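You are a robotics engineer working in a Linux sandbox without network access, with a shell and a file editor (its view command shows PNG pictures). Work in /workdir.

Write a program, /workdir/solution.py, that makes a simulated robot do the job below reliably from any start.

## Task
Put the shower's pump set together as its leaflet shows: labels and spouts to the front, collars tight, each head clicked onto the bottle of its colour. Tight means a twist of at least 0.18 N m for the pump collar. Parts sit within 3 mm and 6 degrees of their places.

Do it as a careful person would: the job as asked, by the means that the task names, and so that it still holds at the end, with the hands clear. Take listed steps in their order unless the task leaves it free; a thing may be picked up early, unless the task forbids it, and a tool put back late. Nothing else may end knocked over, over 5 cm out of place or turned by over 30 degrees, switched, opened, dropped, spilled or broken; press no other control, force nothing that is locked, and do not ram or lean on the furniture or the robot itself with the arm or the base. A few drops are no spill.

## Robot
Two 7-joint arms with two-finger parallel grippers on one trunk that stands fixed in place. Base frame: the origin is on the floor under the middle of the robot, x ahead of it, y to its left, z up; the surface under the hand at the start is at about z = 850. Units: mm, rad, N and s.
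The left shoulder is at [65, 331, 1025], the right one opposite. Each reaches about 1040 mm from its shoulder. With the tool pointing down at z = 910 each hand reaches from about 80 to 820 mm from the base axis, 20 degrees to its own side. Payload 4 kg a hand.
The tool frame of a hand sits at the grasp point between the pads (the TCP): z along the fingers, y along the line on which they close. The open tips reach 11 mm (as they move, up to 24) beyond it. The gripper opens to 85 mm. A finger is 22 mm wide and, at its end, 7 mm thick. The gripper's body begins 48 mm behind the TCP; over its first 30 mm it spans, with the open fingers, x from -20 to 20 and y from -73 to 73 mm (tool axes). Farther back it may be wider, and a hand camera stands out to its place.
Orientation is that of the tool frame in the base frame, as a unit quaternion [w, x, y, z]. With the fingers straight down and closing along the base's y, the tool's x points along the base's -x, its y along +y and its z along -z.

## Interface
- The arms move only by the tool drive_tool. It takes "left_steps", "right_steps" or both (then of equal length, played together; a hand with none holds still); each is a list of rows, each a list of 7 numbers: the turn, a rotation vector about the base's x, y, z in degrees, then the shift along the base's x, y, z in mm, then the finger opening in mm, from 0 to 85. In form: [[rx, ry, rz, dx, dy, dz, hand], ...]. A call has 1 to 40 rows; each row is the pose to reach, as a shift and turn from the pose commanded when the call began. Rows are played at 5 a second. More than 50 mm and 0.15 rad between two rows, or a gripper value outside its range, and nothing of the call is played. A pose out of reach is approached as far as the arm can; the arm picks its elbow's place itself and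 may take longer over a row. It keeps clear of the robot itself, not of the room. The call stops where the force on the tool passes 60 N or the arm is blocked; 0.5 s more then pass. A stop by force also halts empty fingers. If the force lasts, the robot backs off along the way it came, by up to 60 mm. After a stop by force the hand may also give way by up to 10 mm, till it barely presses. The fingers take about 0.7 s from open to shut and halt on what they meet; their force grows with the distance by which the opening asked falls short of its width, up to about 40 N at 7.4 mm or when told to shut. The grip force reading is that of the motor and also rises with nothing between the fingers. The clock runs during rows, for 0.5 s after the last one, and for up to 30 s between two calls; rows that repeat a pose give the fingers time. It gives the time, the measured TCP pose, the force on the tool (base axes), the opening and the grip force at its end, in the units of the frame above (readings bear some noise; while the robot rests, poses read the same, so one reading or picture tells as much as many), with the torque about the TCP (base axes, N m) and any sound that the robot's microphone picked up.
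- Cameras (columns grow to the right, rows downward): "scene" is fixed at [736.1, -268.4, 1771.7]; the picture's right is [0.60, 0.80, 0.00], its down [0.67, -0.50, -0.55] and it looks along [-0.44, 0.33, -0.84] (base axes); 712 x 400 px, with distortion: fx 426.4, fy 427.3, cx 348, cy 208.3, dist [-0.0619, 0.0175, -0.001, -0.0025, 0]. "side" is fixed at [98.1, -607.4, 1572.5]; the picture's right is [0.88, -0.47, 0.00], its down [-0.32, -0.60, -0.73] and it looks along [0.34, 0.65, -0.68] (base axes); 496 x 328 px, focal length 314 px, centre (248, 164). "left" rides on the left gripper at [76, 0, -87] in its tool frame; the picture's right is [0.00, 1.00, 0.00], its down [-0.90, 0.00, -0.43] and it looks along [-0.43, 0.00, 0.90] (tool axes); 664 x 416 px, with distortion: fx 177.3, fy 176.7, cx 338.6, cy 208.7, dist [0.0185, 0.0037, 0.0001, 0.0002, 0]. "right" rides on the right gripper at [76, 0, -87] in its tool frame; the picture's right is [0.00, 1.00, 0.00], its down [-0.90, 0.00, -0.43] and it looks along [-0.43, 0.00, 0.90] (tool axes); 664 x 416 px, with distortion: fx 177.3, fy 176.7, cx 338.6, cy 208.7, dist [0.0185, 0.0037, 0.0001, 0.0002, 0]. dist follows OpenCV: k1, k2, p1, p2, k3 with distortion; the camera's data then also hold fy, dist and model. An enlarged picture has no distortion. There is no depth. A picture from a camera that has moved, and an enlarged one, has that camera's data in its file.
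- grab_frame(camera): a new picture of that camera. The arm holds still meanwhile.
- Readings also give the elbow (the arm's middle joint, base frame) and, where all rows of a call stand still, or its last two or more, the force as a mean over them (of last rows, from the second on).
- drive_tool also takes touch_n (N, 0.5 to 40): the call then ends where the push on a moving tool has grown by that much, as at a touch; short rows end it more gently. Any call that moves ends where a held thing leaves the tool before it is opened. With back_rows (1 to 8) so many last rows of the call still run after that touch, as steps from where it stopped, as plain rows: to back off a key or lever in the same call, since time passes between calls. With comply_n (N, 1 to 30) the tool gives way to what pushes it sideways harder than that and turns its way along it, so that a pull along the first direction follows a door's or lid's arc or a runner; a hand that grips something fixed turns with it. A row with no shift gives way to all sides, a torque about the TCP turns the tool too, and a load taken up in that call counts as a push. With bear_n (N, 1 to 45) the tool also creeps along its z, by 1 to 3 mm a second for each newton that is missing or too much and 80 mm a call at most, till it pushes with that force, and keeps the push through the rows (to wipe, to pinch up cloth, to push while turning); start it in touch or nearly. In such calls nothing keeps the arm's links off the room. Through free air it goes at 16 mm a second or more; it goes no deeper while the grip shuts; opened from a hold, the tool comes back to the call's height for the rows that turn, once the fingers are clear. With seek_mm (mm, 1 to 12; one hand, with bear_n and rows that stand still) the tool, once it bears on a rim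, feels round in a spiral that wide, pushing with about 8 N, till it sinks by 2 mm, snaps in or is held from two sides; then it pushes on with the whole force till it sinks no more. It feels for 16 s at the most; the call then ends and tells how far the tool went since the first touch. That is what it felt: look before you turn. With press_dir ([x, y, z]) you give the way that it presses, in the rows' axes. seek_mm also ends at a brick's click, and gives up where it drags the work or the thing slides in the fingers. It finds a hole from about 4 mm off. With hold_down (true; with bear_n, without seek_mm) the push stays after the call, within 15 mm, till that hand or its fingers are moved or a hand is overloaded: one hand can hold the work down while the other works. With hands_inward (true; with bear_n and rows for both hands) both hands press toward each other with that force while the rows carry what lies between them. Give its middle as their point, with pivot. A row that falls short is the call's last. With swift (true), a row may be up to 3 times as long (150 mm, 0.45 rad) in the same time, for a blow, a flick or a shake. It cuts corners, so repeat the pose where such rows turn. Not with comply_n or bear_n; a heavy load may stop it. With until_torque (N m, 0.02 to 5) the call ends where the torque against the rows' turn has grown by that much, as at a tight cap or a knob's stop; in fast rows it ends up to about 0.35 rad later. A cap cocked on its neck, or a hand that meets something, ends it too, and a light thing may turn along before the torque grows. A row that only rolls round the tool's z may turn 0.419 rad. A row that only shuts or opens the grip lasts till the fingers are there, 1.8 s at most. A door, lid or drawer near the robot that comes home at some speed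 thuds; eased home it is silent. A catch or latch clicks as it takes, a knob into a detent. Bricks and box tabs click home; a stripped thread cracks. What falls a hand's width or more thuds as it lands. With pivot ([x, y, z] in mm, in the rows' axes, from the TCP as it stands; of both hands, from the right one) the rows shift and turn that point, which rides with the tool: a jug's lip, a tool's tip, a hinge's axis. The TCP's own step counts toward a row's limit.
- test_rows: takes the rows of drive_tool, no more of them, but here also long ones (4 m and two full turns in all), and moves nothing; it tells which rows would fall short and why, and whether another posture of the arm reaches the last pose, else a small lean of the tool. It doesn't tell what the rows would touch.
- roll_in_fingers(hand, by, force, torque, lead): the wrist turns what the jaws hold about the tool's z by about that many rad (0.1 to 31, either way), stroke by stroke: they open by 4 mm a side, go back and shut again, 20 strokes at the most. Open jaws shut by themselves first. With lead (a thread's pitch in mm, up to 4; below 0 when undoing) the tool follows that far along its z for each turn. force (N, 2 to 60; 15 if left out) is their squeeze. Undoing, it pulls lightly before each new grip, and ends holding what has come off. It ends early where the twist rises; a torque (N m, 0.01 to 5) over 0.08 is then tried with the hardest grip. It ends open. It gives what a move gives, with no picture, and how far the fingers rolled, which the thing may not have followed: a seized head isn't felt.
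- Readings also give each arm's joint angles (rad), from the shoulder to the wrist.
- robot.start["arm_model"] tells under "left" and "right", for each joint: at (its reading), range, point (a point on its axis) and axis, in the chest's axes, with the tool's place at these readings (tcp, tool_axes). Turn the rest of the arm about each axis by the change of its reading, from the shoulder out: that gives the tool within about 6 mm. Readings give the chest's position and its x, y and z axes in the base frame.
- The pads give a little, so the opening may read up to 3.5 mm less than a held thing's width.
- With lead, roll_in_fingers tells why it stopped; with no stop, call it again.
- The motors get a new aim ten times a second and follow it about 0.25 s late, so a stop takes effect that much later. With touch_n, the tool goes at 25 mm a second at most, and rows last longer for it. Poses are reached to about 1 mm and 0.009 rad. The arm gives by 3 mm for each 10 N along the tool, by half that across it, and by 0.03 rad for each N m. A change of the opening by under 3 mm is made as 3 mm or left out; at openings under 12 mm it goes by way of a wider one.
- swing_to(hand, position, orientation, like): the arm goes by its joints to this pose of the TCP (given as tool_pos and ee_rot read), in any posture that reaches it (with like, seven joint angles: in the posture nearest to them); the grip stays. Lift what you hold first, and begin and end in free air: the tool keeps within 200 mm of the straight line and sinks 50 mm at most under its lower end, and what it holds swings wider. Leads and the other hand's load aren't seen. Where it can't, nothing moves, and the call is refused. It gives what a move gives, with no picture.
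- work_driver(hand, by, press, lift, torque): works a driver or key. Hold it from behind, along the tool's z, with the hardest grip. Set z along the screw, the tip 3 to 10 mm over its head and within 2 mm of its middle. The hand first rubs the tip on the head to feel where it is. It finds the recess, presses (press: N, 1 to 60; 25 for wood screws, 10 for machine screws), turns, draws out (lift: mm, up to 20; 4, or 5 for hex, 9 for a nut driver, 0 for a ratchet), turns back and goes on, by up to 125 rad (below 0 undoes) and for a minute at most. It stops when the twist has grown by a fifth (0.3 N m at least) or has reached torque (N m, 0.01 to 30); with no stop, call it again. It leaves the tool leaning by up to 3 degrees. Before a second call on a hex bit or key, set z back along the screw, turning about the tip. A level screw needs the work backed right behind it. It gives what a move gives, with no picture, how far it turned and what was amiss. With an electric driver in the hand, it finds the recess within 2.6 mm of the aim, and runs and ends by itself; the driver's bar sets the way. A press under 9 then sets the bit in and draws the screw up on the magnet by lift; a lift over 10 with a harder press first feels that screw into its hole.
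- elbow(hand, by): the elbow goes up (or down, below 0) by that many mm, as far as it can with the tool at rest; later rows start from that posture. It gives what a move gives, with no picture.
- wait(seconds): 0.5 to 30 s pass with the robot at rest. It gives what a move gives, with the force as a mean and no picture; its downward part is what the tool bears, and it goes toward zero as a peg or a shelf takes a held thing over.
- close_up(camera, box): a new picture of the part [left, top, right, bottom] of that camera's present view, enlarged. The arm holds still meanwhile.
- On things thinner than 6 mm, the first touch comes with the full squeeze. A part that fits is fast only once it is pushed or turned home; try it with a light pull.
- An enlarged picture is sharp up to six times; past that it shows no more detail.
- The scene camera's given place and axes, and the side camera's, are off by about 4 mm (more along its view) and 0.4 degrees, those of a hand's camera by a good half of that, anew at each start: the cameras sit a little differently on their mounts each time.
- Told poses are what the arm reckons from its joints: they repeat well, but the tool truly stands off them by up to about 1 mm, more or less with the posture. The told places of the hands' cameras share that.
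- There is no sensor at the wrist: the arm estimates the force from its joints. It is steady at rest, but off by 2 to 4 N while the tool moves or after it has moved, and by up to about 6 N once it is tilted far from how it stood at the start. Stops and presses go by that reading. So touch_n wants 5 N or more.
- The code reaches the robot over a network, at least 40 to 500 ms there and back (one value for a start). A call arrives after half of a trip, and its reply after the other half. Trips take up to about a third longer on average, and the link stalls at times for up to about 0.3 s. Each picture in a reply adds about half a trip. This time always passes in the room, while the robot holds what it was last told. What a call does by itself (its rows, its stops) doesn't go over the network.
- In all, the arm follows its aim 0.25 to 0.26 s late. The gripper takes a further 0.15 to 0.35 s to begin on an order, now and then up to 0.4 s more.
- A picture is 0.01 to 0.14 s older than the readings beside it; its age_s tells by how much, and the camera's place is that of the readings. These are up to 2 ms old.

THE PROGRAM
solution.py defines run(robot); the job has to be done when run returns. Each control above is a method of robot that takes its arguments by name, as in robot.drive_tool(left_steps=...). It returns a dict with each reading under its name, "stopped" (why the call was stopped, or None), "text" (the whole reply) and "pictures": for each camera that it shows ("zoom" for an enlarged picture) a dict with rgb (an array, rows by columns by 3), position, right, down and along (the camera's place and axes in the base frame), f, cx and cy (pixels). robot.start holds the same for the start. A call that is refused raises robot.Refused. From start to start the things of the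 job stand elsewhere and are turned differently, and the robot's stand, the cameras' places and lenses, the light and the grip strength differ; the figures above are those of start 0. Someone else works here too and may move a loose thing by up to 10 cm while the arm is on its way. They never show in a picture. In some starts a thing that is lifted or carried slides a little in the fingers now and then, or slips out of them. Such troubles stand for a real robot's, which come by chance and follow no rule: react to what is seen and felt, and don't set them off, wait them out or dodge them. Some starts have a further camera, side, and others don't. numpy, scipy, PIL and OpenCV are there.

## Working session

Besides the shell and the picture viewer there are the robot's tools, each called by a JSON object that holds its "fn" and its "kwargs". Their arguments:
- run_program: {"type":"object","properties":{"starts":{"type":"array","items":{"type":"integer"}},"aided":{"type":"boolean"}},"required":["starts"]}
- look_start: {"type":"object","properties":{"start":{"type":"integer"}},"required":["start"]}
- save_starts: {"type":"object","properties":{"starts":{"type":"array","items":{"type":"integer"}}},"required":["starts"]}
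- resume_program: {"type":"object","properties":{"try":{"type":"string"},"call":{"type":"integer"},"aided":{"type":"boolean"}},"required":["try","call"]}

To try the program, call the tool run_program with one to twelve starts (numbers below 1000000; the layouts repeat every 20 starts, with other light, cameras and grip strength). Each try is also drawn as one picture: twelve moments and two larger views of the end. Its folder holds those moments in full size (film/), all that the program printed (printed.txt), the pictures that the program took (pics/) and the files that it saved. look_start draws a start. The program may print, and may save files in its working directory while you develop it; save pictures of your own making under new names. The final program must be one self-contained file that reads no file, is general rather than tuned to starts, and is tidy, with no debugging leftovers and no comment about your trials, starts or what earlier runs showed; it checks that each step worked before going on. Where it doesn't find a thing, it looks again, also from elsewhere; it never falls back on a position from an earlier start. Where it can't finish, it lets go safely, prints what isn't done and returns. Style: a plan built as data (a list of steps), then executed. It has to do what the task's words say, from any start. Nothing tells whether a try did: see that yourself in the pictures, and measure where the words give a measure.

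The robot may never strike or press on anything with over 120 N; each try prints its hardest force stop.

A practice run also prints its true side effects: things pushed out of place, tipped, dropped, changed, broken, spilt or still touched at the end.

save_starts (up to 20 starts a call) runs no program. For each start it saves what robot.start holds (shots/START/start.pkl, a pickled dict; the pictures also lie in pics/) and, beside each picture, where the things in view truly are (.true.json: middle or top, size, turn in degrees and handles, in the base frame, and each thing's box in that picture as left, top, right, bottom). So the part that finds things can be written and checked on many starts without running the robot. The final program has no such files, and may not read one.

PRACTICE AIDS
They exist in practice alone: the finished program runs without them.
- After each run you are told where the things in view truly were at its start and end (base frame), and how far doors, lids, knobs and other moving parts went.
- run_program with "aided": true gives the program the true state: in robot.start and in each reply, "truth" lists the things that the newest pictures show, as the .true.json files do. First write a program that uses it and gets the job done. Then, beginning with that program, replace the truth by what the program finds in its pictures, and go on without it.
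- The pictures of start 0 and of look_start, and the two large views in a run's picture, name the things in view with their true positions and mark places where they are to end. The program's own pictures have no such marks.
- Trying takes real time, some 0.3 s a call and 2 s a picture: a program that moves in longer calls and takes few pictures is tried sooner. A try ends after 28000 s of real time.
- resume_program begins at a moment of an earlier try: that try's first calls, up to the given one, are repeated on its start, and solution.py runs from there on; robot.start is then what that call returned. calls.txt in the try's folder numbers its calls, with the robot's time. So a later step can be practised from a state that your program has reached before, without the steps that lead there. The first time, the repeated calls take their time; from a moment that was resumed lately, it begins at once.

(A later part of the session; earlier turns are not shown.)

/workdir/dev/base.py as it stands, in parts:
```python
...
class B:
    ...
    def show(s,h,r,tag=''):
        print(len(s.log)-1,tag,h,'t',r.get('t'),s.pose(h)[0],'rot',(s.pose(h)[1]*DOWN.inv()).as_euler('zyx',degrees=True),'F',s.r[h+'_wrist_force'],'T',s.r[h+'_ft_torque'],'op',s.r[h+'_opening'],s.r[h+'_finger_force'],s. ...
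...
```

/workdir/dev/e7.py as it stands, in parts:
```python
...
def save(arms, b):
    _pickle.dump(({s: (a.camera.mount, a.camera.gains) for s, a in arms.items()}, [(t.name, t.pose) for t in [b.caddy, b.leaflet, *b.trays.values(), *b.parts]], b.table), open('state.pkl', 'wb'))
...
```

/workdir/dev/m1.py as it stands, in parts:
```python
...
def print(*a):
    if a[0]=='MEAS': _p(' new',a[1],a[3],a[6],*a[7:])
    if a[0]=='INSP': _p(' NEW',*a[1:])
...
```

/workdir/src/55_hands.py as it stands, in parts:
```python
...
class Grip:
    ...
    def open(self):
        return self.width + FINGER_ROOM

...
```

{"fn": "run_program", "kwargs": {"starts": [61,43,45,47,50,66,79,57]}}

```text
start 61: the program ran to its end; ended at 1621 s after 656 calls; force stops 0; side effects: none; picture: runs/039_start61/film.png
truly, at the start (base frame, mm): shower caddy base middle [370.0, 72.0, 872.0], turned -90.0 degrees; pump barrel middle [351.0, 249.0, 910.0], turned -90.0 degrees; pump spring middle [235.0, -147.0, 866.0], turned 173.0 degrees; pump piston middle [217.0, -202.0, 872.0], turned -136.0 degrees; empty shampoo bottle middle [432.0, 340.0, 912.0], turned -90.0 degrees; pump barrel middle [350.0, 311.0, 910.0], turned -90.0 degrees; pump spring middle [320.0, -243.0, 866.0], turned 66.0 degrees; pump piston middle [270.0, -328.0, 877.0], turned 138.0 degrees; empty conditioner bottle middle [432.0, 426.0, 912.0], turned -90.0 degrees; pump barrel middle [351.0, 374.0, 910.0], turned -90.0 degrees; pump spring middle [430.0, -400.0, 861.0], turned -158.0 degrees; pump piston middle [318.0, -347.0, 877.0], turned 26.0 degrees; empty body wash bottle middle [415.0, 255.0, 912.0], turned -164.0 degrees; refill funnel middle [237.0, 146.0, 878.0], turned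 -36.0 degrees; bottle brush middle [272.0, 360.0, 908.0], turned -90.0 degrees; pump collar middle [364.0, -170.0, 865.0], turned -90.0 degrees
truly, at the end (base frame, mm): shower caddy base middle [370.0, 72.0, 872.0], turned -90.0 degrees; pump barrel middle [393.0, 73.0, 929.0], turned -106.0 degrees; pump spring middle [393.0, -3.0, 957.0], turned -89.0 degrees; pump piston middle [217.0, -202.0, 872.0], turned -136.0 degrees; empty shampoo bottle middle [394.0, 149.0, 925.0], turned -89.0 degrees; pump barrel middle [394.0, -4.0, 929.0], turned -87.0 degrees; pump spring middle [394.0, 148.0, 957.0], turned 83.0 degrees; pump piston middle [394.0, -3.0, 990.0], turned 139.0 degrees; empty conditioner bottle middle [393.0, 73.0, 925.0], turned -90.0 degrees; pump barrel middle [394.0, 148.0, 929.0], turned -83.0 degrees; pump spring middle [430.0, -400.0, 861.0], turned -158.0 degrees; pump piston middle [394.0, 149.0, 989.0], turned 27.0 degrees; empty body wash bottle middle [394.0, -3.0, 925.0], turned -89.0 degrees; refill funnel middle [335.0, 113.0, 896.0], turned -31.0 degrees; bottle brush middle [336.0, 27.0, 921.0], turned -113.0 degrees; pump collar middle [394.0, 149.0, 981.0], turned 50.0 degrees
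#115 Could not yet insert the blue bottle: the left hand has lost what it held.
#218 Could not yet insert the spring of the green bottle: the right arm was stopped: stopped in row 7 (right hand): the held thing left the tool; the commanded pose is now the
#235 Could not yet insert the spring of the green bottle: the spring had to be pushed clear first.
#251 Could not yet insert the spring of the green bottle: the spring is no longer where it was.
#268 Could not yet insert the spring of the green bottle: the spring had to be pushed clear first.
#286 Could not yet insert the spring of the green bottle: the right hand met something on its way.
#315 Could not yet insert the spring of the green bottle: the right hand met something on its way.
#344 Could not yet insert the spring of the green bottle: the right hand met something on its way.
#344 Could not insert the spring of the green bottle
#360 Could not yet insert the spring of the blue bottle: the spring is no longer where it was.
#371 Could not yet insert the spring of the blue bottle: the spring is out of reach.

start 43: the program ran to its end; ended at 1354 s after 592 calls; force stops 0; side effects: none; picture: runs/039_start43/film.png
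truly, at the start (base frame, mm): shower caddy base middle [447.0, 134.0, 872.0], turned -18.0 degrees; pump barrel middle [451.0, 299.0, 910.0], turned -90.0 degrees; pump spring middle [319.0, -79.0, 861.0], turned 146.0 degrees; pump piston middle [374.0, -208.0, 877.0], turned -23.0 degrees; empty shampoo bottle middle [532.0, 390.0, 912.0], turned -90.0 degrees; pump barrel middle [450.0, 361.0, 910.0], turned -90.0 degrees; pump spring middle [585.0, -182.0, 861.0], turned 23.0 degrees; pump piston middle [401.0, -70.0, 872.0], turned -150.0 degrees; empty conditioner bottle middle [532.0, 476.0, 912.0], turned -90.0 degrees; pump barrel middle [451.0, 424.0, 910.0], turned -90.0 degrees; pump spring middle [389.0, -291.0, 866.0], turned 51.0 degrees; pump piston middle [469.0, -311.0, 877.0], turned 33.0 degrees; empty body wash bottle middle [532.0, 304.0, 912.0], turned -90.0 degrees; refill funnel middle [320.0, 370.0, 878.0], turned -114.0 degrees; bottle brush middle [372.0, 410.0, 908.0], turned -90.0 degrees; pump collar middle [464.0, -120.0, 865.0], turned -90.0 degrees
truly, at the end (base frame, mm): shower caddy base middle [450.0, 135.0, 872.0], turned -20.0 degrees; pump barrel middle [530.0, 132.0, 929.0], turned -90.0 degrees; pump spring middle [457.0, 158.0, 957.0], turned 124.0 degrees; pump piston middle [530.0, 131.0, 990.0], turned -23.0 degrees; empty shampoo bottle middle [387.0, 184.0, 925.0], turned -18.0 degrees; pump barrel middle [387.0, 184.0, 929.0], turned -89.0 degrees; pump spring middle [530.0, 132.0, 957.0], turned -35.0 degrees; pump piston middle [458.0, 158.0, 990.0], turned -158.0 degrees; empty conditioner bottle middle [458.0, 157.0, 925.0], turned -19.0 degrees; pump barrel middle [458.0, 158.0, 929.0], turned -95.0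 degrees; pump spring middle [387.0, 184.0, 957.0], turned 41.0 degrees; pump piston middle [387.0, 184.0, 989.0], turned 40.0 degrees; empty body wash bottle middle [530.0, 132.0, 925.0], turned -19.0 degrees; refill funnel middle [401.0, 116.0, 896.0], turned -38.0 degrees; bottle brush middle [482.0, 88.0, 921.0], turned -91.0 degrees; pump collar middle [387.0, 184.0, 981.0], turned 75.0 degrees

start 45: the program ran to its end; ended at 1297 s after 580 calls; force stops 0; side effects: none; picture: runs/039_start45/film.png
truly, at the start (base frame, mm): shower caddy base middle [454.0, 54.0, 872.0], turned -106.0 degrees; pump barrel middle [453.0, 255.0, 910.0], turned -88.0 degrees; pump spring middle [334.0, -310.0, 866.0], turned -126.0 degrees; pump piston middle [419.0, -121.0, 872.0], turned 53.0 degrees; empty shampoo bottle middle [531.0, 349.0, 912.0], turned -88.0 degrees; pump barrel middle [450.0, 319.0, 910.0], turned -88.0 degrees; pump spring middle [376.0, -306.0, 866.0], turned 25.0 degrees; pump piston middle [584.0, -193.0, 872.0], turned -53.0 degrees; empty conditioner bottle middle [528.0, 435.0, 912.0], turned -88.0 degrees; pump barrel middle [449.0, 380.0, 910.0], turned -88.0 degrees; pump spring middle [394.0, -256.0, 866.0], turned -165.0 degrees; pump piston middle [468.0, -396.0, 872.0], turned 176.0 degrees; empty body wash bottle middle [534.0, 263.0, 912.0], turned -88.0 degrees; refill funnel middle [315.0, 68.0, 878.0], turned -31.0 degrees; bottle brush middle [371.0, 363.0, 908.0], turned -88.0 degrees; pump collar middle [464.0, -170.0, 865.0], turned -90.0 degrees
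truly, at the end (base frame, mm): shower caddy base middle [454.0, 54.0, 872.0], turned -106.0 degrees; pump barrel middle [456.0, -25.0, 929.0], turned -89.0 degrees; pump spring middle [457.0, -25.0, 957.0], turned -149.0 degrees; pump piston middle [499.0, 120.0, 989.0], turned 63.0 degrees; empty shampoo bottle middle [498.0, 120.0, 925.0], turned -106.0 degrees; pump barrel middle [477.0, 48.0, 929.0], turned -91.0 degrees; pump spring middle [477.0, 48.0, 957.0], turned -10.0 degrees; pump piston middle [477.0, 48.0, 989.0], turned -51.0 degrees; empty conditioner bottle middle [477.0, 48.0, 925.0], turned -105.0 degrees; pump barrel middle [498.0, 120.0, 929.0], turned -84.0 degrees; pump spring middle [499.0, 120.0, 957.0], turned -98.0 degrees; pump piston middle [456.0, -25.0, 989.0], turned 180.0 degrees; empty body wash bottle middle [456.0, -25.0, 925.0], turned -105.0 degrees; refill funnel middle [432.0, 102.0, 896.0], turned -31.0 degrees; bottle brush middle [408.0, 20.0, 921.0], turned -179.0 degrees; pump collar middle [477.0, 48.0, 981.0], turned 73.0 degrees

start 47: the program ran to its end; ended at 1509 s after 723 calls; force stops 0; side effects: none; picture: runs/039_start47/film.png
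truly, at the start (base frame, mm): shower caddy base middle [375.0, 54.0, 872.0], turned 56.0 degrees; pump barrel middle [351.0, 249.0, 910.0], turned -90.0 degrees; pump spring middle [301.0, -256.0, 866.0], turned -90.0 degrees; pump piston middle [271.0, -322.0, 877.0], turned 28.0 degrees; empty shampoo bottle middle [432.0, 340.0, 912.0], turned -90.0 degrees; pump barrel middle [350.0, 311.0, 910.0], turned -90.0 degrees; pump spring middle [327.0, -120.0, 861.0], turned 87.0 degrees; pump piston middle [277.0, -388.0, 877.0], turned 143.0 degrees; empty conditioner bottle middle [432.0, 426.0, 912.0], turned -90.0 degrees; pump barrel middle [351.0, 374.0, 910.0], turned -90.0 degrees; pump spring middle [277.0, -226.0, 866.0], turned 129.0 degrees; pump piston middle [292.0, -352.0, 877.0], turned -48.0 degrees; empty body wash bottle middle [432.0, 254.0, 912.0], turned -90.0 degrees; refill funnel middle [206.0, 202.0, 878.0], turned -48.0 degrees; bottle brush middle [272.0, 360.0, 908.0], turned -90.0 degrees; pump collar middle [361.0, -180.0, 865.0], turned -88.0 degrees
truly, at the end (base frame, mm): shower caddy base middle [375.0, 54.0, 872.0], turned 56.0 degrees; pump barrel middle [356.0, 67.0, 929.0], turned -90.0 degrees; pump piston middle [268.0, -323.0, 877.0], turned 29.0 degrees; empty shampoo bottle middle [313.0, 4.0, 925.0], turned 57.0 degrees; pump barrel middle [313.0, 4.0, 929.0], turned -85.0 degrees; pump spring middle [397.0, 131.0, 957.0], turned 37.0 degrees; pump piston middle [397.0, 131.0, 990.0], turned 140.0 degrees; empty conditioner bottle middle [356.0, 68.0, 925.0], turned 56.0 degrees; pump barrel middle [397.0, 130.0, 929.0], turned -85.0 degrees; pump spring middle [236.0, -229.0, 861.0], turned -60.0 degrees; pump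 piston middle [313.0, 5.0, 989.0], turned -49.0 degrees; empty body wash bottle middle [397.0, 131.0, 925.0], turned 58.0 degrees; refill funnel middle [381.0, 3.0, 896.0], turned -70.0 degrees; bottle brush middle [428.0, 73.0, 921.0], turned -141.0 degrees; pump collar middle [313.0, 4.0, 981.0], turned 77.0 degrees; orange pump head middle [325.0, -4.0, 1012.0], turned 57.0 degrees
#228 Could not yet insert the spring of the green bottle: the right arm was stopped: stopped in row 4 (right hand): the held thing left the tool; the commanded pose is now the
#245 Could not yet insert the spring of the green bottle: the spring had to be pushed clear first.
#310 Could not yet insert the spring of the green bottle: the left arm was stopped: stopped in row 4 (left hand): the held thing left the tool; the commanded pose is now the m
#375 Could not yet insert the spring of the green bottle: the left hand has lost what it held.
#405 Could not yet insert the spring of the green bottle: the spring had to be pushed clear first.
#435 Could not yet insert the spring of the green bottle: the right hand met something on its way.
#468 Could not yet insert the spring of the green bottle: the right hand met something on its way.
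#468 Could not insert the spring of the green bottle

start 50: the program ran to its end; ended at 1410 s after 563 calls; force stops 0; side effects: none; picture: runs/039_start50/film.png
truly, at the start (base frame, mm): shower caddy base middle [416.0, -26.0, 872.0], turned 168.0 degrees; pump barrel middle [401.0, 149.0, 910.0], turned -90.0 degrees; pump spring middle [335.0, -295.0, 866.0], turned -72.0 degrees; pump piston middle [333.0, -473.0, 877.0], turned 50.0 degrees; empty shampoo bottle middle [471.0, 225.0, 912.0], turned -109.0 degrees; pump barrel middle [400.0, 212.0, 910.0], turned -90.0 degrees; pump spring middle [288.0, -385.0, 866.0], turned -56.0 degrees; pump piston middle [292.0, -319.0, 877.0], turned 45.0 degrees; empty conditioner bottle middle [482.0, 326.0, 912.0], turned -90.0 degrees; pump barrel middle [401.0, 275.0, 910.0], turned -90.0 degrees; pump spring middle [533.0, -316.0, 861.0], turned -61.0 degrees; pump piston middle [368.0, -436.0, 877.0], turned -141.0 degrees; empty body wash bottle middle [482.0, 154.0, 912.0], turned -90.0 degrees; refill funnel middle [255.0, 184.0, 878.0], turned -23.0 degrees; bottle brush middle [322.0, 260.0, 908.0], turned -90.0 degrees; pump collar middle [414.0, -270.0, 865.0], turned -90.0 degrees
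truly, at the end (base frame, mm): shower caddy base middle [416.0, -26.0, 872.0], turned 168.0 degrees; pump barrel middle [412.0, -49.0, 929.0], turned -90.0 degrees; pump spring middle [486.0, -65.0, 957.0], turned -76.0 degrees; pump piston middle [411.0, -49.0, 990.0], turned 45.0 degrees; empty shampoo bottle middle [486.0, -65.0, 925.0], turned 170.0 degrees; pump barrel middle [485.0, -65.0, 929.0], turned -85.0 degrees; pump spring middle [337.0, -34.0, 957.0], turned -74.0 degrees; pump piston middle [338.0, -34.0, 989.0], turned 47.0 degrees; empty conditioner bottle middle [411.0, -49.0, 925.0], turned 170.0 degrees; pump barrel middle [337.0, -34.0, 929.0], turned -95.0 degrees; pump spring middle [412.0, -49.0, 957.0], turned -61.0 degrees; pump piston middle [485.0, -65.0, 990.0], turned -142.0 degrees; empty body wash bottle middle [337.0, -34.0, 925.0], turned 168.0 degrees; refill funnel middle [462.0, -1.0, 896.0], turned -123.0 degrees; bottle brush middle [379.0, 16.0, 921.0], turned -94.0 degrees; pump collar middle [486.0, -65.0, 981.0], turned 88.0 degrees

start 66: the program ran to its end; ended at 1620 s after 806 calls; force stops 0; side effects: none; picture: runs/039_start66/film.png
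truly, at the start (base frame, mm): shower caddy base middle [396.0, -24.0, 872.0], turned -161.0 degrees; pump barrel middle [401.0, 149.0, 910.0], turned -90.0 degrees; pump spring middle [307.0, -306.0, 866.0], turned -179.0 degrees; pump piston middle [332.0, -474.0, 877.0], turned 83.0 degrees; empty shampoo bottle middle [482.0, 240.0, 912.0], turned -90.0 degrees; pump barrel middle [400.0, 212.0, 910.0], turned -90.0 degrees; pump spring middle [369.0, -222.0, 861.0], turned 21.0 degrees; pump piston middle [437.0, -454.0, 877.0], turned -104.0 degrees; empty conditioner bottle middle [467.0, 321.0, 912.0], turned -31.0 degrees; pump barrel middle [401.0, 274.0, 910.0], turned -90.0 degrees; pump spring middle [490.0, -386.0, 866.0], turned -140.0 degrees; pump piston middle [285.0, -471.0, 877.0], turned -66.0 degrees; empty body wash bottle middle [482.0, 154.0, 912.0], turned -90.0 degrees; refill funnel middle [321.0, 146.0, 883.0], turned -52.0 degrees; bottle brush middle [322.0, 260.0, 908.0], turned -90.0 degrees; pump collar middle [414.0, -270.0, 865.0], turned -90.0 degrees
truly, at the end (base frame, mm): shower caddy base middle [396.0, -24.0, 872.0], turned -161.0 degrees; pump barrel middle [404.0, -47.0, 929.0], turned -82.0 degrees; pump spring middle [405.0, -47.0, 957.0], turned -156.0 degrees; pump piston middle [476.0, -22.0, 989.0], turned 83.0 degrees; empty shampoo bottle middle [476.0, -22.0, 925.0], turned -161.0 degrees; pump barrel middle [476.0, -21.0, 929.0], turned -91.0 degrees; pump spring middle [369.0, -222.0, 861.0], turned 21.0 degrees; pump piston middle [404.0, -46.0, 989.0], turned -102.0 degrees; empty conditioner bottle middle [404.0, -46.0, 925.0], turned -160.0 degrees; pump barrel middle [332.0, -70.0, 929.0], turned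 -93.0 degrees; pump spring middle [477.0, -21.0, 957.0], turned -106.0 degrees; pump piston middle [285.0, -471.0, 877.0], turned -66.0 degrees; empty body wash bottle middle [332.0, -70.0, 925.0], turned -161.0 degrees; refill funnel middle [424.0, 21.0, 896.0], turned -108.0 degrees; bottle brush middle [343.0, -6.0, 921.0], turned -133.0 degrees; pump collar middle [476.0, -22.0, 981.0], turned 76.0 degrees
#290 Could not yet insert the spring of the blue bottle: the spring was not found.
#336 Could not yet insert the spring of the blue bottle: the spring was not found.
#382 Could not yet insert the spring of the blue bottle: the spring was not found.
#430 Could not yet insert the spring of the blue bottle: the spring was not found.
#476 Could not yet insert the spring of the blue bottle: the spring was not found.
#522 Could not yet insert the spring of the blue bottle: the spring was not found.
#570 Could not yet insert the spring of the blue bottle: the spring was not found.
#570 Could not insert the spring of the blue bottle

start 79: the program ran to its end; ended at 1494 s after 834 calls; force stops 0; side effects: none; picture: runs/039_start79/film.png
truly, at the start (base frame, mm): shower caddy base middle [327.0, 61.0, 872.0], turned 9.0 degrees; pump barrel middle [351.0, 199.0, 910.0], turned -90.0 degrees; pump spring middle [275.0, -297.0, 866.0], turned 46.0 degrees; pump piston middle [380.0, -387.0, 877.0], turned 27.0 degrees; empty shampoo bottle middle [414.0, 278.0, 912.0], turned 109.0 degrees; pump barrel middle [350.0, 261.0, 910.0], turned -90.0 degrees; pump spring middle [234.0, -172.0, 861.0], turned -178.0 degrees; pump piston middle [216.0, -291.0, 872.0], turned 161.0 degrees; empty conditioner bottle middle [432.0, 376.0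, 912.0], turned -90.0 degrees; pump barrel middle [351.0, 324.0, 910.0], turned -90.0 degrees; pump spring middle [465.0, -215.0, 866.0], turned -159.0 degrees; pump piston middle [319.0, -297.0, 877.0], turned 147.0 degrees; empty body wash bottle middle [432.0, 204.0, 912.0], turned -90.0 degrees; refill funnel middle [285.0, 195.0, 883.0], turned 8.0 degrees; bottle brush middle [272.0, 310.0, 908.0], turned -90.0 degrees; pump collar middle [364.0, -220.0, 865.0], turned -90.0 degrees
truly, at the end (base frame, mm): shower caddy base middle [327.0, 61.0, 872.0], turned 9.0 degrees; pump barrel middle [399.0, 96.0, 929.0], turned -87.0 degrees; pump spring middle [248.0, 73.0, 957.0], turned 51.0 degrees; pump piston middle [324.0, 86.0, 990.0], turned 7.0 degrees; empty shampoo bottle middle [248.0, 74.0, 925.0], turned 9.0 degrees; pump barrel middle [248.0, 74.0, 929.0], turned -103.0 degrees; pump spring middle [399.0, 97.0, 957.0], turned -178.0 degrees; pump piston middle [399.0, 97.0, 989.0], turned 158.0 degrees; empty conditioner bottle middle [324.0, 84.0, 925.0], turned 8.0 degrees; pump barrel middle [323.0, 85.0, 929.0], turned -102.0 degrees; pump spring middle [324.0, 86.0, 957.0], turned -172.0 degrees; pump piston middle [248.0, 73.0, 990.0], turned 149.0 degrees; empty body wash bottle middle [399.0, 97.0, 925.0], turned 10.0 degrees; refill funnel middle [292.0, 22.0, 896.0], turned -51.0 degrees; bottle brush middle [376.0, 35.0, 921.0], turned -54.0 degrees; pump collar middle [248.0, 74.0, 981.0], turned 72.0 degrees
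#374 Could not yet insert the collar of the green bottle: the right arm was stopped: stopped in row 9 (right hand): the held thing left the tool; the commanded pose is now the
#466 Could not yet insert the collar of the green bottle: the collar did not go in.
#529 Could not yet insert the collar of the green bottle: the collar did not go in.
#594 Could not yet insert the collar of the green bottle: the collar was not found.
#655 Could not yet insert the collar of the green bottle: the collar was not found.
#683 Could not yet insert the collar of the green bottle: the collar is no longer where it was.
#689 Could not yet insert the collar of the green bottle: the right arm fell short of its goal.
#689 Could not insert the collar of the green bottle

start 57: the program ran to its end; ended at 1352 s after 588 calls; force stops 0; side effects: none; picture: runs/039_start57/film.png
truly, at the start (base frame, mm): shower caddy base middle [532.0, 123.0, 872.0], turned 92.0 degrees; pump barrel middle [451.0, 299.0, 910.0], turned -90.0 degrees; pump spring middle [368.0, -252.0, 866.0], turned 83.0 degrees; pump piston middle [443.0, -314.0, 877.0], turned -47.0 degrees; empty shampoo bottle middle [532.0, 390.0, 912.0], turned -90.0 degrees; pump barrel middle [450.0, 361.0, 910.0], turned -90.0 degrees; pump spring middle [373.0, -90.0, 866.0], turned 24.0 degrees; pump piston middle [334.0, -288.0, 877.0], turned -123.0 degrees; empty conditioner bottle middle [532.0, 476.0, 912.0], turned -90.0 degrees; pump barrel middle [451.0, 424.0, 910.0], turned -90.0 degrees; pump spring middle [492.0, -298.0, 866.0], turned 178.0 degrees; pump piston middle [581.0, -340.0, 872.0], turned -118.0 degrees; empty body wash bottle middle [540.0, 318.0, 912.0], turned -173.0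 degrees; refill funnel middle [366.0, 173.0, 878.0], turned 98.0 degrees; bottle brush middle [372.0, 410.0, 908.0], turned -90.0 degrees; pump collar middle [477.0, -114.0, 865.0], turned 81.0 degrees
truly, at the end (base frame, mm): shower caddy base middle [532.0, 123.0, 872.0], turned 92.0 degrees; pump barrel middle [509.0, 122.0, 929.0], turned -92.0 degrees; pump spring middle [509.0, 122.0, 957.0], turned 80.0 degrees; pump piston middle [511.0, 46.0, 990.0], turned -47.0 degrees; empty shampoo bottle middle [511.0, 47.0, 925.0], turned 93.0 degrees; pump barrel middle [511.0, 47.0, 929.0], turned -85.0 degrees; pump spring middle [506.0, 198.0, 957.0], turned 39.0 degrees; pump piston middle [509.0, 122.0, 990.0], turned -90.0 degrees; empty conditioner bottle middle [509.0, 122.0, 925.0], turned 93.0 degrees; pump barrel middle [505.0, 198.0, 929.0], turned -90.0 degrees; pump spring middle [512.0, 46.0, 957.0], turned -171.0 degrees; pump piston middle [506.0, 198.0, 990.0], turned -99.0 degrees; empty body wash bottle middle [506.0, 198.0, 925.0], turned 92.0 degrees; refill funnel middle [568.0, 85.0, 896.0], turned 129.0 degrees; bottle brush middle [565.0, 169.0, 921.0], turned -146.0 degrees; pump collar middle [511.0, 47.0, 981.0], turned -118.0 degrees
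#497 Could not yet insert the blue head of the blue bottle: the right hand met something on its way.
```

```bash
cd /workdir; cp -r src old/src_g; cat > dev/show.sh <<'EOF'
#!/bin/bash
# show.sh run from to : compact log between calls
awk -v a=$2 -v b=$3 '/^   # [0-9]+ /{n=$2} n>=a&&n<=b' /workdir/runs/$1/out.txt | grep -vE " pic |^homed|^slide|^stray|^STEP${4:+|$4}" | sed -E 's/ +/ /g; s/Tz [-0-9.]+ //; s/drive //; s/.touch_n.: //; s/ t [0-9.]+//; s/j7 [-0-9.]+//; s/; the commanded.*//; s/stopped in row//; s/\((left|right) hand\)//' | cut -c1-150
EOF
chmod +x dev/show.sh; dev/show.sh 039_start61 215 345 "drive [lr]  t"
```

```text
Could not yet insert the spring of the green bottle: the right arm was stopped:  7 : the held thing left the tool
FOUND spring [338.16 -16.71 871.77] lean [61.41 22.66] yaw 20.7
sweep [345.58 -0.16 891.77] lean [-0. 0.] yaw 0.0 [ 0. -35.] [real 493 cpu 72]
 # 232 r {8} [345.7, 0.1, 892.0] F [1.1, -1.4, 1.2] op 0.0 35.4  
 # 233 r {8} [345.9, -34.6, 892.1] F [1.9, -1.5, 2.1] op 0.0 35.3  
Could not yet insert the spring of the green bottle: the spring had to be pushed clear first.
FOUND spring [ 310.24 -274.91 857.64] lean [-4.62 24.38] yaw -14.3
grasp right 12.7 17 [-0. 0. 35.9] lean [-0. -0.] yaw 15.0
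 # 249 r {8} [341.8, -268.8, 926.3] F [2.2, -1.5, 1.4] op 22.1 0.0  
PICK spring [ 313.63 -274.01 857.63] lean [-2.72 24.67] yaw -18.7 moved [ 3.39 0.9 -0.01] 0.26
Could not yet insert the spring of the green bottle: the spring is no longer where it was.
FOUND spring [356.77 -65.44 856.5 ] lean [58.72 68.21] yaw -40.7
sweep [342.2 -82.77 875.77] lean [-0. -0.] yaw 15.0 [19.32 5.18] [real 597 cpu 100]
 # 265 r {8} [342.0, -82.7, 875.6] F [1.2, -0.5, 2.4] op 0.0 35.3  
 # 266 r {8} [361.2, -77.3, 876.0] F [-0.1, -0.7, -0.1] op 0.0 35.7  
Could not yet insert the spring of the green bottle: the spring had to be pushed clear first.
FOUND spring [363.86 -56.18 856.5 ] lean [52.89 72.82] yaw -36.0
grasp right 45.7 -3.5 [-16.8 -9.7 -3.5] lean [ 45. -77.94] yaw 93.4
 # 282 r {8} [343.6, -77.8, 907.9] F [1.7, -1.2, 2.9] op 21.6 0.0  
PICK spring [364.24 -56.35 856.5 ] lean [57.02 69.61] yaw -39.2 moved [ 0.37 -0.17 -0.01] 0.74
 # 284 r {8} [352.2, -64.9, 882.3] F [3.4, -1.0, 2.7] op 21.6 0.0   9 : touch
 # 285 r {8} [353.3, -65.1, 882.4] F [2.7, -0.9, 3.9] op 21.6 0.3   4 : touch
Could not yet insert the spring of the green bottle: the right hand met something on its way.
FOUND spring [363.15 -57.84 856.47] lean [50.75 70.94] yaw 5.3
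grasp right 45.3 -3.5 [-17.19 -8.99 -3.5 ] lean [ 41.69 -79.76] yaw 91.0
 # 308 swing r [341.1, -78.0, 1095.4] F [0.5, -2.2, 2.0] op 85.1 0.1  
 # 311 r {8} [340.9, -78.8, 907.9] F [0.4, -0.3, 3.7] op 21.2 0.0  
PICK spring [364.13 -56.73 856.46] lean [55.75 67.06] yaw 1.1 moved [ 0.97 1.11 -0. ] 0.73
 # 313 r {8} [351.9, -65.8, 883.3] F [1.4, -0.8, 4.0] op 21.6 0.6   9 : touch
 # 314 r {8} [351.7, -66.3, 883.2] F [0.9, -1.2, 4.7] op 21.6 0.2   3 : touch
Could not yet insert the spring of the green bottle: the right hand met something on its way.
FOUND spring [362.11 -57.29 856.5 ] lean [43.55 78.76] yaw -28.9
grasp right 45.6 -3.5 [-16.8 -9.7 -3.5] lean [ 45. -77.94] yaw 93.4
 # 337 swing r [344.4, -81.8, 1095.2] F [1.4, -1.5, 3.8] op 85.1 0.1  
 # 340 r {8} [345.0, -81.6, 908.6] F [2.2, -0.4, 5.0] op 21.6 0.1  
PICK spring [363.59 -57.56 856.51] lean [48.57 75.77] yaw -28.7 moved [ 1.48 -0.27 0. ] 0.61
 # 342 r {8} [352.9, -67.8, 882.4] F [1.1, -1.1, 5.6] op 22.1 0.9   9 : touch
 # 343 r {8} [353.2, -67.5, 882.5] F [1.7, -2.3, 4.7] op 21.6 0.1   3 : touch
Could not yet insert the spring of the green bottle: the right hand met something on its way.
Could not insert the spring of the green bottle
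```

```bash
cd /workdir; dev/show.sh 039_start47 225 470 "drive [lr]  t|^MEAS|swing" | grep -vE "^ # [0-9]+ . \{8\}.*[0-9] +$" | sed 's/Could not yet insert the spring of the green bottle: /!! /' | cut -c1-125; rm -f v/*.png; python - <<'EOF'
from PIL import Image
import glob,numpy as np
f=glob.glob('runs/039_start61/d0283*')+sorted(glob.glob('runs/039_start47/d0[234]*pick_spring*'))[-5:-1]+glob.glob('runs/039_start61/d0250*'); print(f)
I=[np.array(Image.open(x).resize((442,276))) for x in f]; Image.fromarray(np.vstack([np.hstack(I[:3]),np.hstack(I[3:6])])).save('v/a.png')
EOF
```

```text
!! the right arm was stopped:  4 : the held thing left the tool
FOUND spring [ 245.76 -191.31 860.64] lean [ 11.66 -83. ] yaw 38.2
sweep [ 212.8 -179.94 884.3 ] lean [-0. 0.] yaw -30.0 [ 47.63 -27.5 ] [real 465 cpu 64]
!! the spring had to be pushed clear first.
FOUND spring [352.52 109.9 869.21] lean [ 35.22 -18.02] yaw 2.2
grasp left 66.5 17 [-3.82 3.82 37.19] lean [-10.61 -10.61] yaw -45.0
!! the left arm was stopped:  4 : the held thing left the tool
FOUND spring [354.05 111.74 868.7 ] lean [ 30.29 -14.68] yaw 4.2
grasp left 65.9 17 [-3.82 3.82 37.19] lean [-10.61 -10.61] yaw -45.0
 # 374 l {8} [331.8, 78.5, 982.3] F [-1.2, 0.5, 3.1] op 23.6 0.1   2 : the held thing left the tool
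!! the left hand has lost what it held.
FOUND spring [ 258.13 -217.97 860.69] lean [ 25.04 -82.43] yaw 6.9
sweep [ 269.76 -208.42 884.3 ] lean [-0. -0.] yaw 30.0 [-17.32 -10. ] [real 873 cpu 204]
!! the spring had to be pushed clear first.
FOUND spring [ 226.91 -234.25 860.59] lean [-42.67 75.64] yaw -57.0
grasp right 40.3 -3.5 [-19.02 -3.82 -3.5 ] lean [ 17.74 -88.23] yaw 74.8
PICK spring [ 226.67 -234.58 860.58] lean [-45.7 73.84] yaw -54.7 moved [-0.24 -0.34 -0.01] 0.65
 # 433 r {8} [214.2, -224.1, 886.9] F [-2.6, 0.6, 5.0] op 21.7 0.1   9 : touch
 # 434 r {8} [214.3, -224.2, 886.5] F [-2.5, 1.4, 5.8] op 22.0 0.0   4 : touch
!! the right hand met something on its way.
FOUND spring [ 227.18 -234.83 860.73] lean [-50.16 74.4 ] yaw -143.6
grasp right 39.6 -3.5 [16.8 -9.7 -3.5] lean [45.02 77.93] yaw -146.6
PICK spring [ 225.67 -235.11 860.74] lean [-44.57 77.89] yaw -147.8 moved [-1.52 -0.28 0. ] 0.65
 # 466 r {8} [214.6, -223.4, 887.8] F [-2.1, 0.8, 0.0] op 21.7 0.0   8 : touch
 # 467 r {8} [214.6, -223.3, 887.6] F [-2.2, 0.6, 0.5] op 21.7 0.1   3 : touch
!! the right hand met something on its way.
Could not insert the spring of the green bottle
grasp right 9.3 17 [-0. 0. 35.9] lean [-0. -0.] yaw 75.0
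['runs/039_start61/d0283_pick_spring.jpg', 'runs/039_start47/d0222_pick_spring.jpg', 'runs/039_start47/d0432_pick_spring.jpg', 'runs/039_start47/d0465_pick_spring.jpg', 'runs/039_start61/d0250_pick_spring.jpg']Traceback (most recent call last):
  File "<stdin>", line 4, in <module>
    return _nx.concatenate(arrs, 0, dtype=dtype, casting=casting)
           ~~~~~~~~~~~~~~~^^^^^^^^^^^^^^^^^^^^^^^^^^^^^^^^^^^^^^^
ValueError: all the input array dimensions except for the concatenation axis must match exactly, but along dimension 1, the array at index 0 has size 1326 and the array at index 1 has size 884
```

View /workdir/v/a.png

```text
The path /workdir/v/a.png does not exist. Please provide a valid path.
```

```bash
cd /workdir; rm -f v/*.png; python - <<'EOF'
from PIL import Image
import glob,numpy as np
f=glob.glob('runs/039_start61/d0283*')+glob.glob('runs/039_start47/d0432*')+glob.glob('runs/039_start61/d0250*')
I=[np.array(Image.open(x).resize((442,276))) for x in f]; Image.fromarray(np.hstack(I)).save('v/a.png')
EOF
dev/show.sh 039_start47 304 310 | cut -c1-120;  dev/show.sh 039_start47 371 375 | cut -c1-120
```

```text
 # 304 l [361.6, 449.1, 1087.5] F [-0.7, 1.1, 0.0] op 85.2 0.2  
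FOUND spring [352.52 109.9 869.21] lean [ 35.22 -18.02] yaw 2.2
grasp left 66.5 17 [-3.82 3.82 37.19] lean [-10.61 -10.61] yaw -45.0
 # 307 l [325.6, 68.3, 1034.0] F [-0.6, 0.8, 0.2] op 21.1 0.1  
 # 308 l [325.3, 67.6, 991.6] F [-4.5, 3.7, 39.2] op 25.1 12.7  
 # 309 l [322.0, 67.8, 978.0] F [-12.7, 1.8, 47.3] op 23.6 11.2  
 # 310 l [326.1, 71.3, 1013.1] F [-0.4, 0.8, -1.0] op 18.3 0.5   4 : the held thing left the tool
Could not yet insert the spring of the green bottle: the left arm was stopped:  4 : the held thing left the tool
 # 371 l [330.7, 76.4, 1034.0] F [-0.4, 1.4, -1.1] op 21.7 0.1  
 # 372 l [329.4, 75.7, 982.1] F [-1.9, 1.1, 8.2] op 21.7 0.0  
 # 373 l [331.0, 77.1, 980.8] F [-3.6, 1.3, 14.6] op 23.2 4.0  
 # 374 l {8} [331.8, 78.5, 982.3] F [-1.2, 0.5, 3.1] op 23.6 0.1   2 : the held thing left the tool
 # 375 l [332.0, 78.6, 1033.7] F [-0.7, 1.5, -0.4] op 22.0 0.0  
Could not yet insert the spring of the green bottle: the left hand has lost what it held.
```

View /workdir/v/a.png

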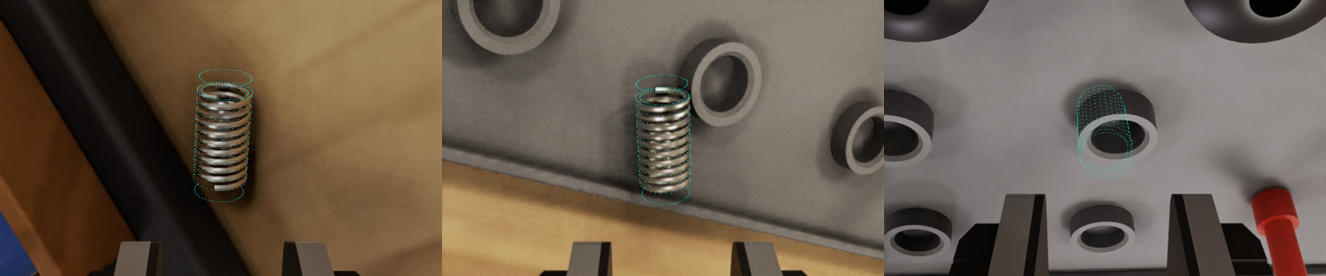

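```bash
cd /workdir && wc -l src/*.py
```

```text
  255 src/10_geometry.py
  124 src/20_shapes.py
  327 src/30_vision.py
  270 src/35_things.py
  212 src/40_arm.py
  160 src/50_survey.py
  342 src/55_hands.py
  306 src/60_fitter.py
   92 src/70_plan.py
 2088 total
```

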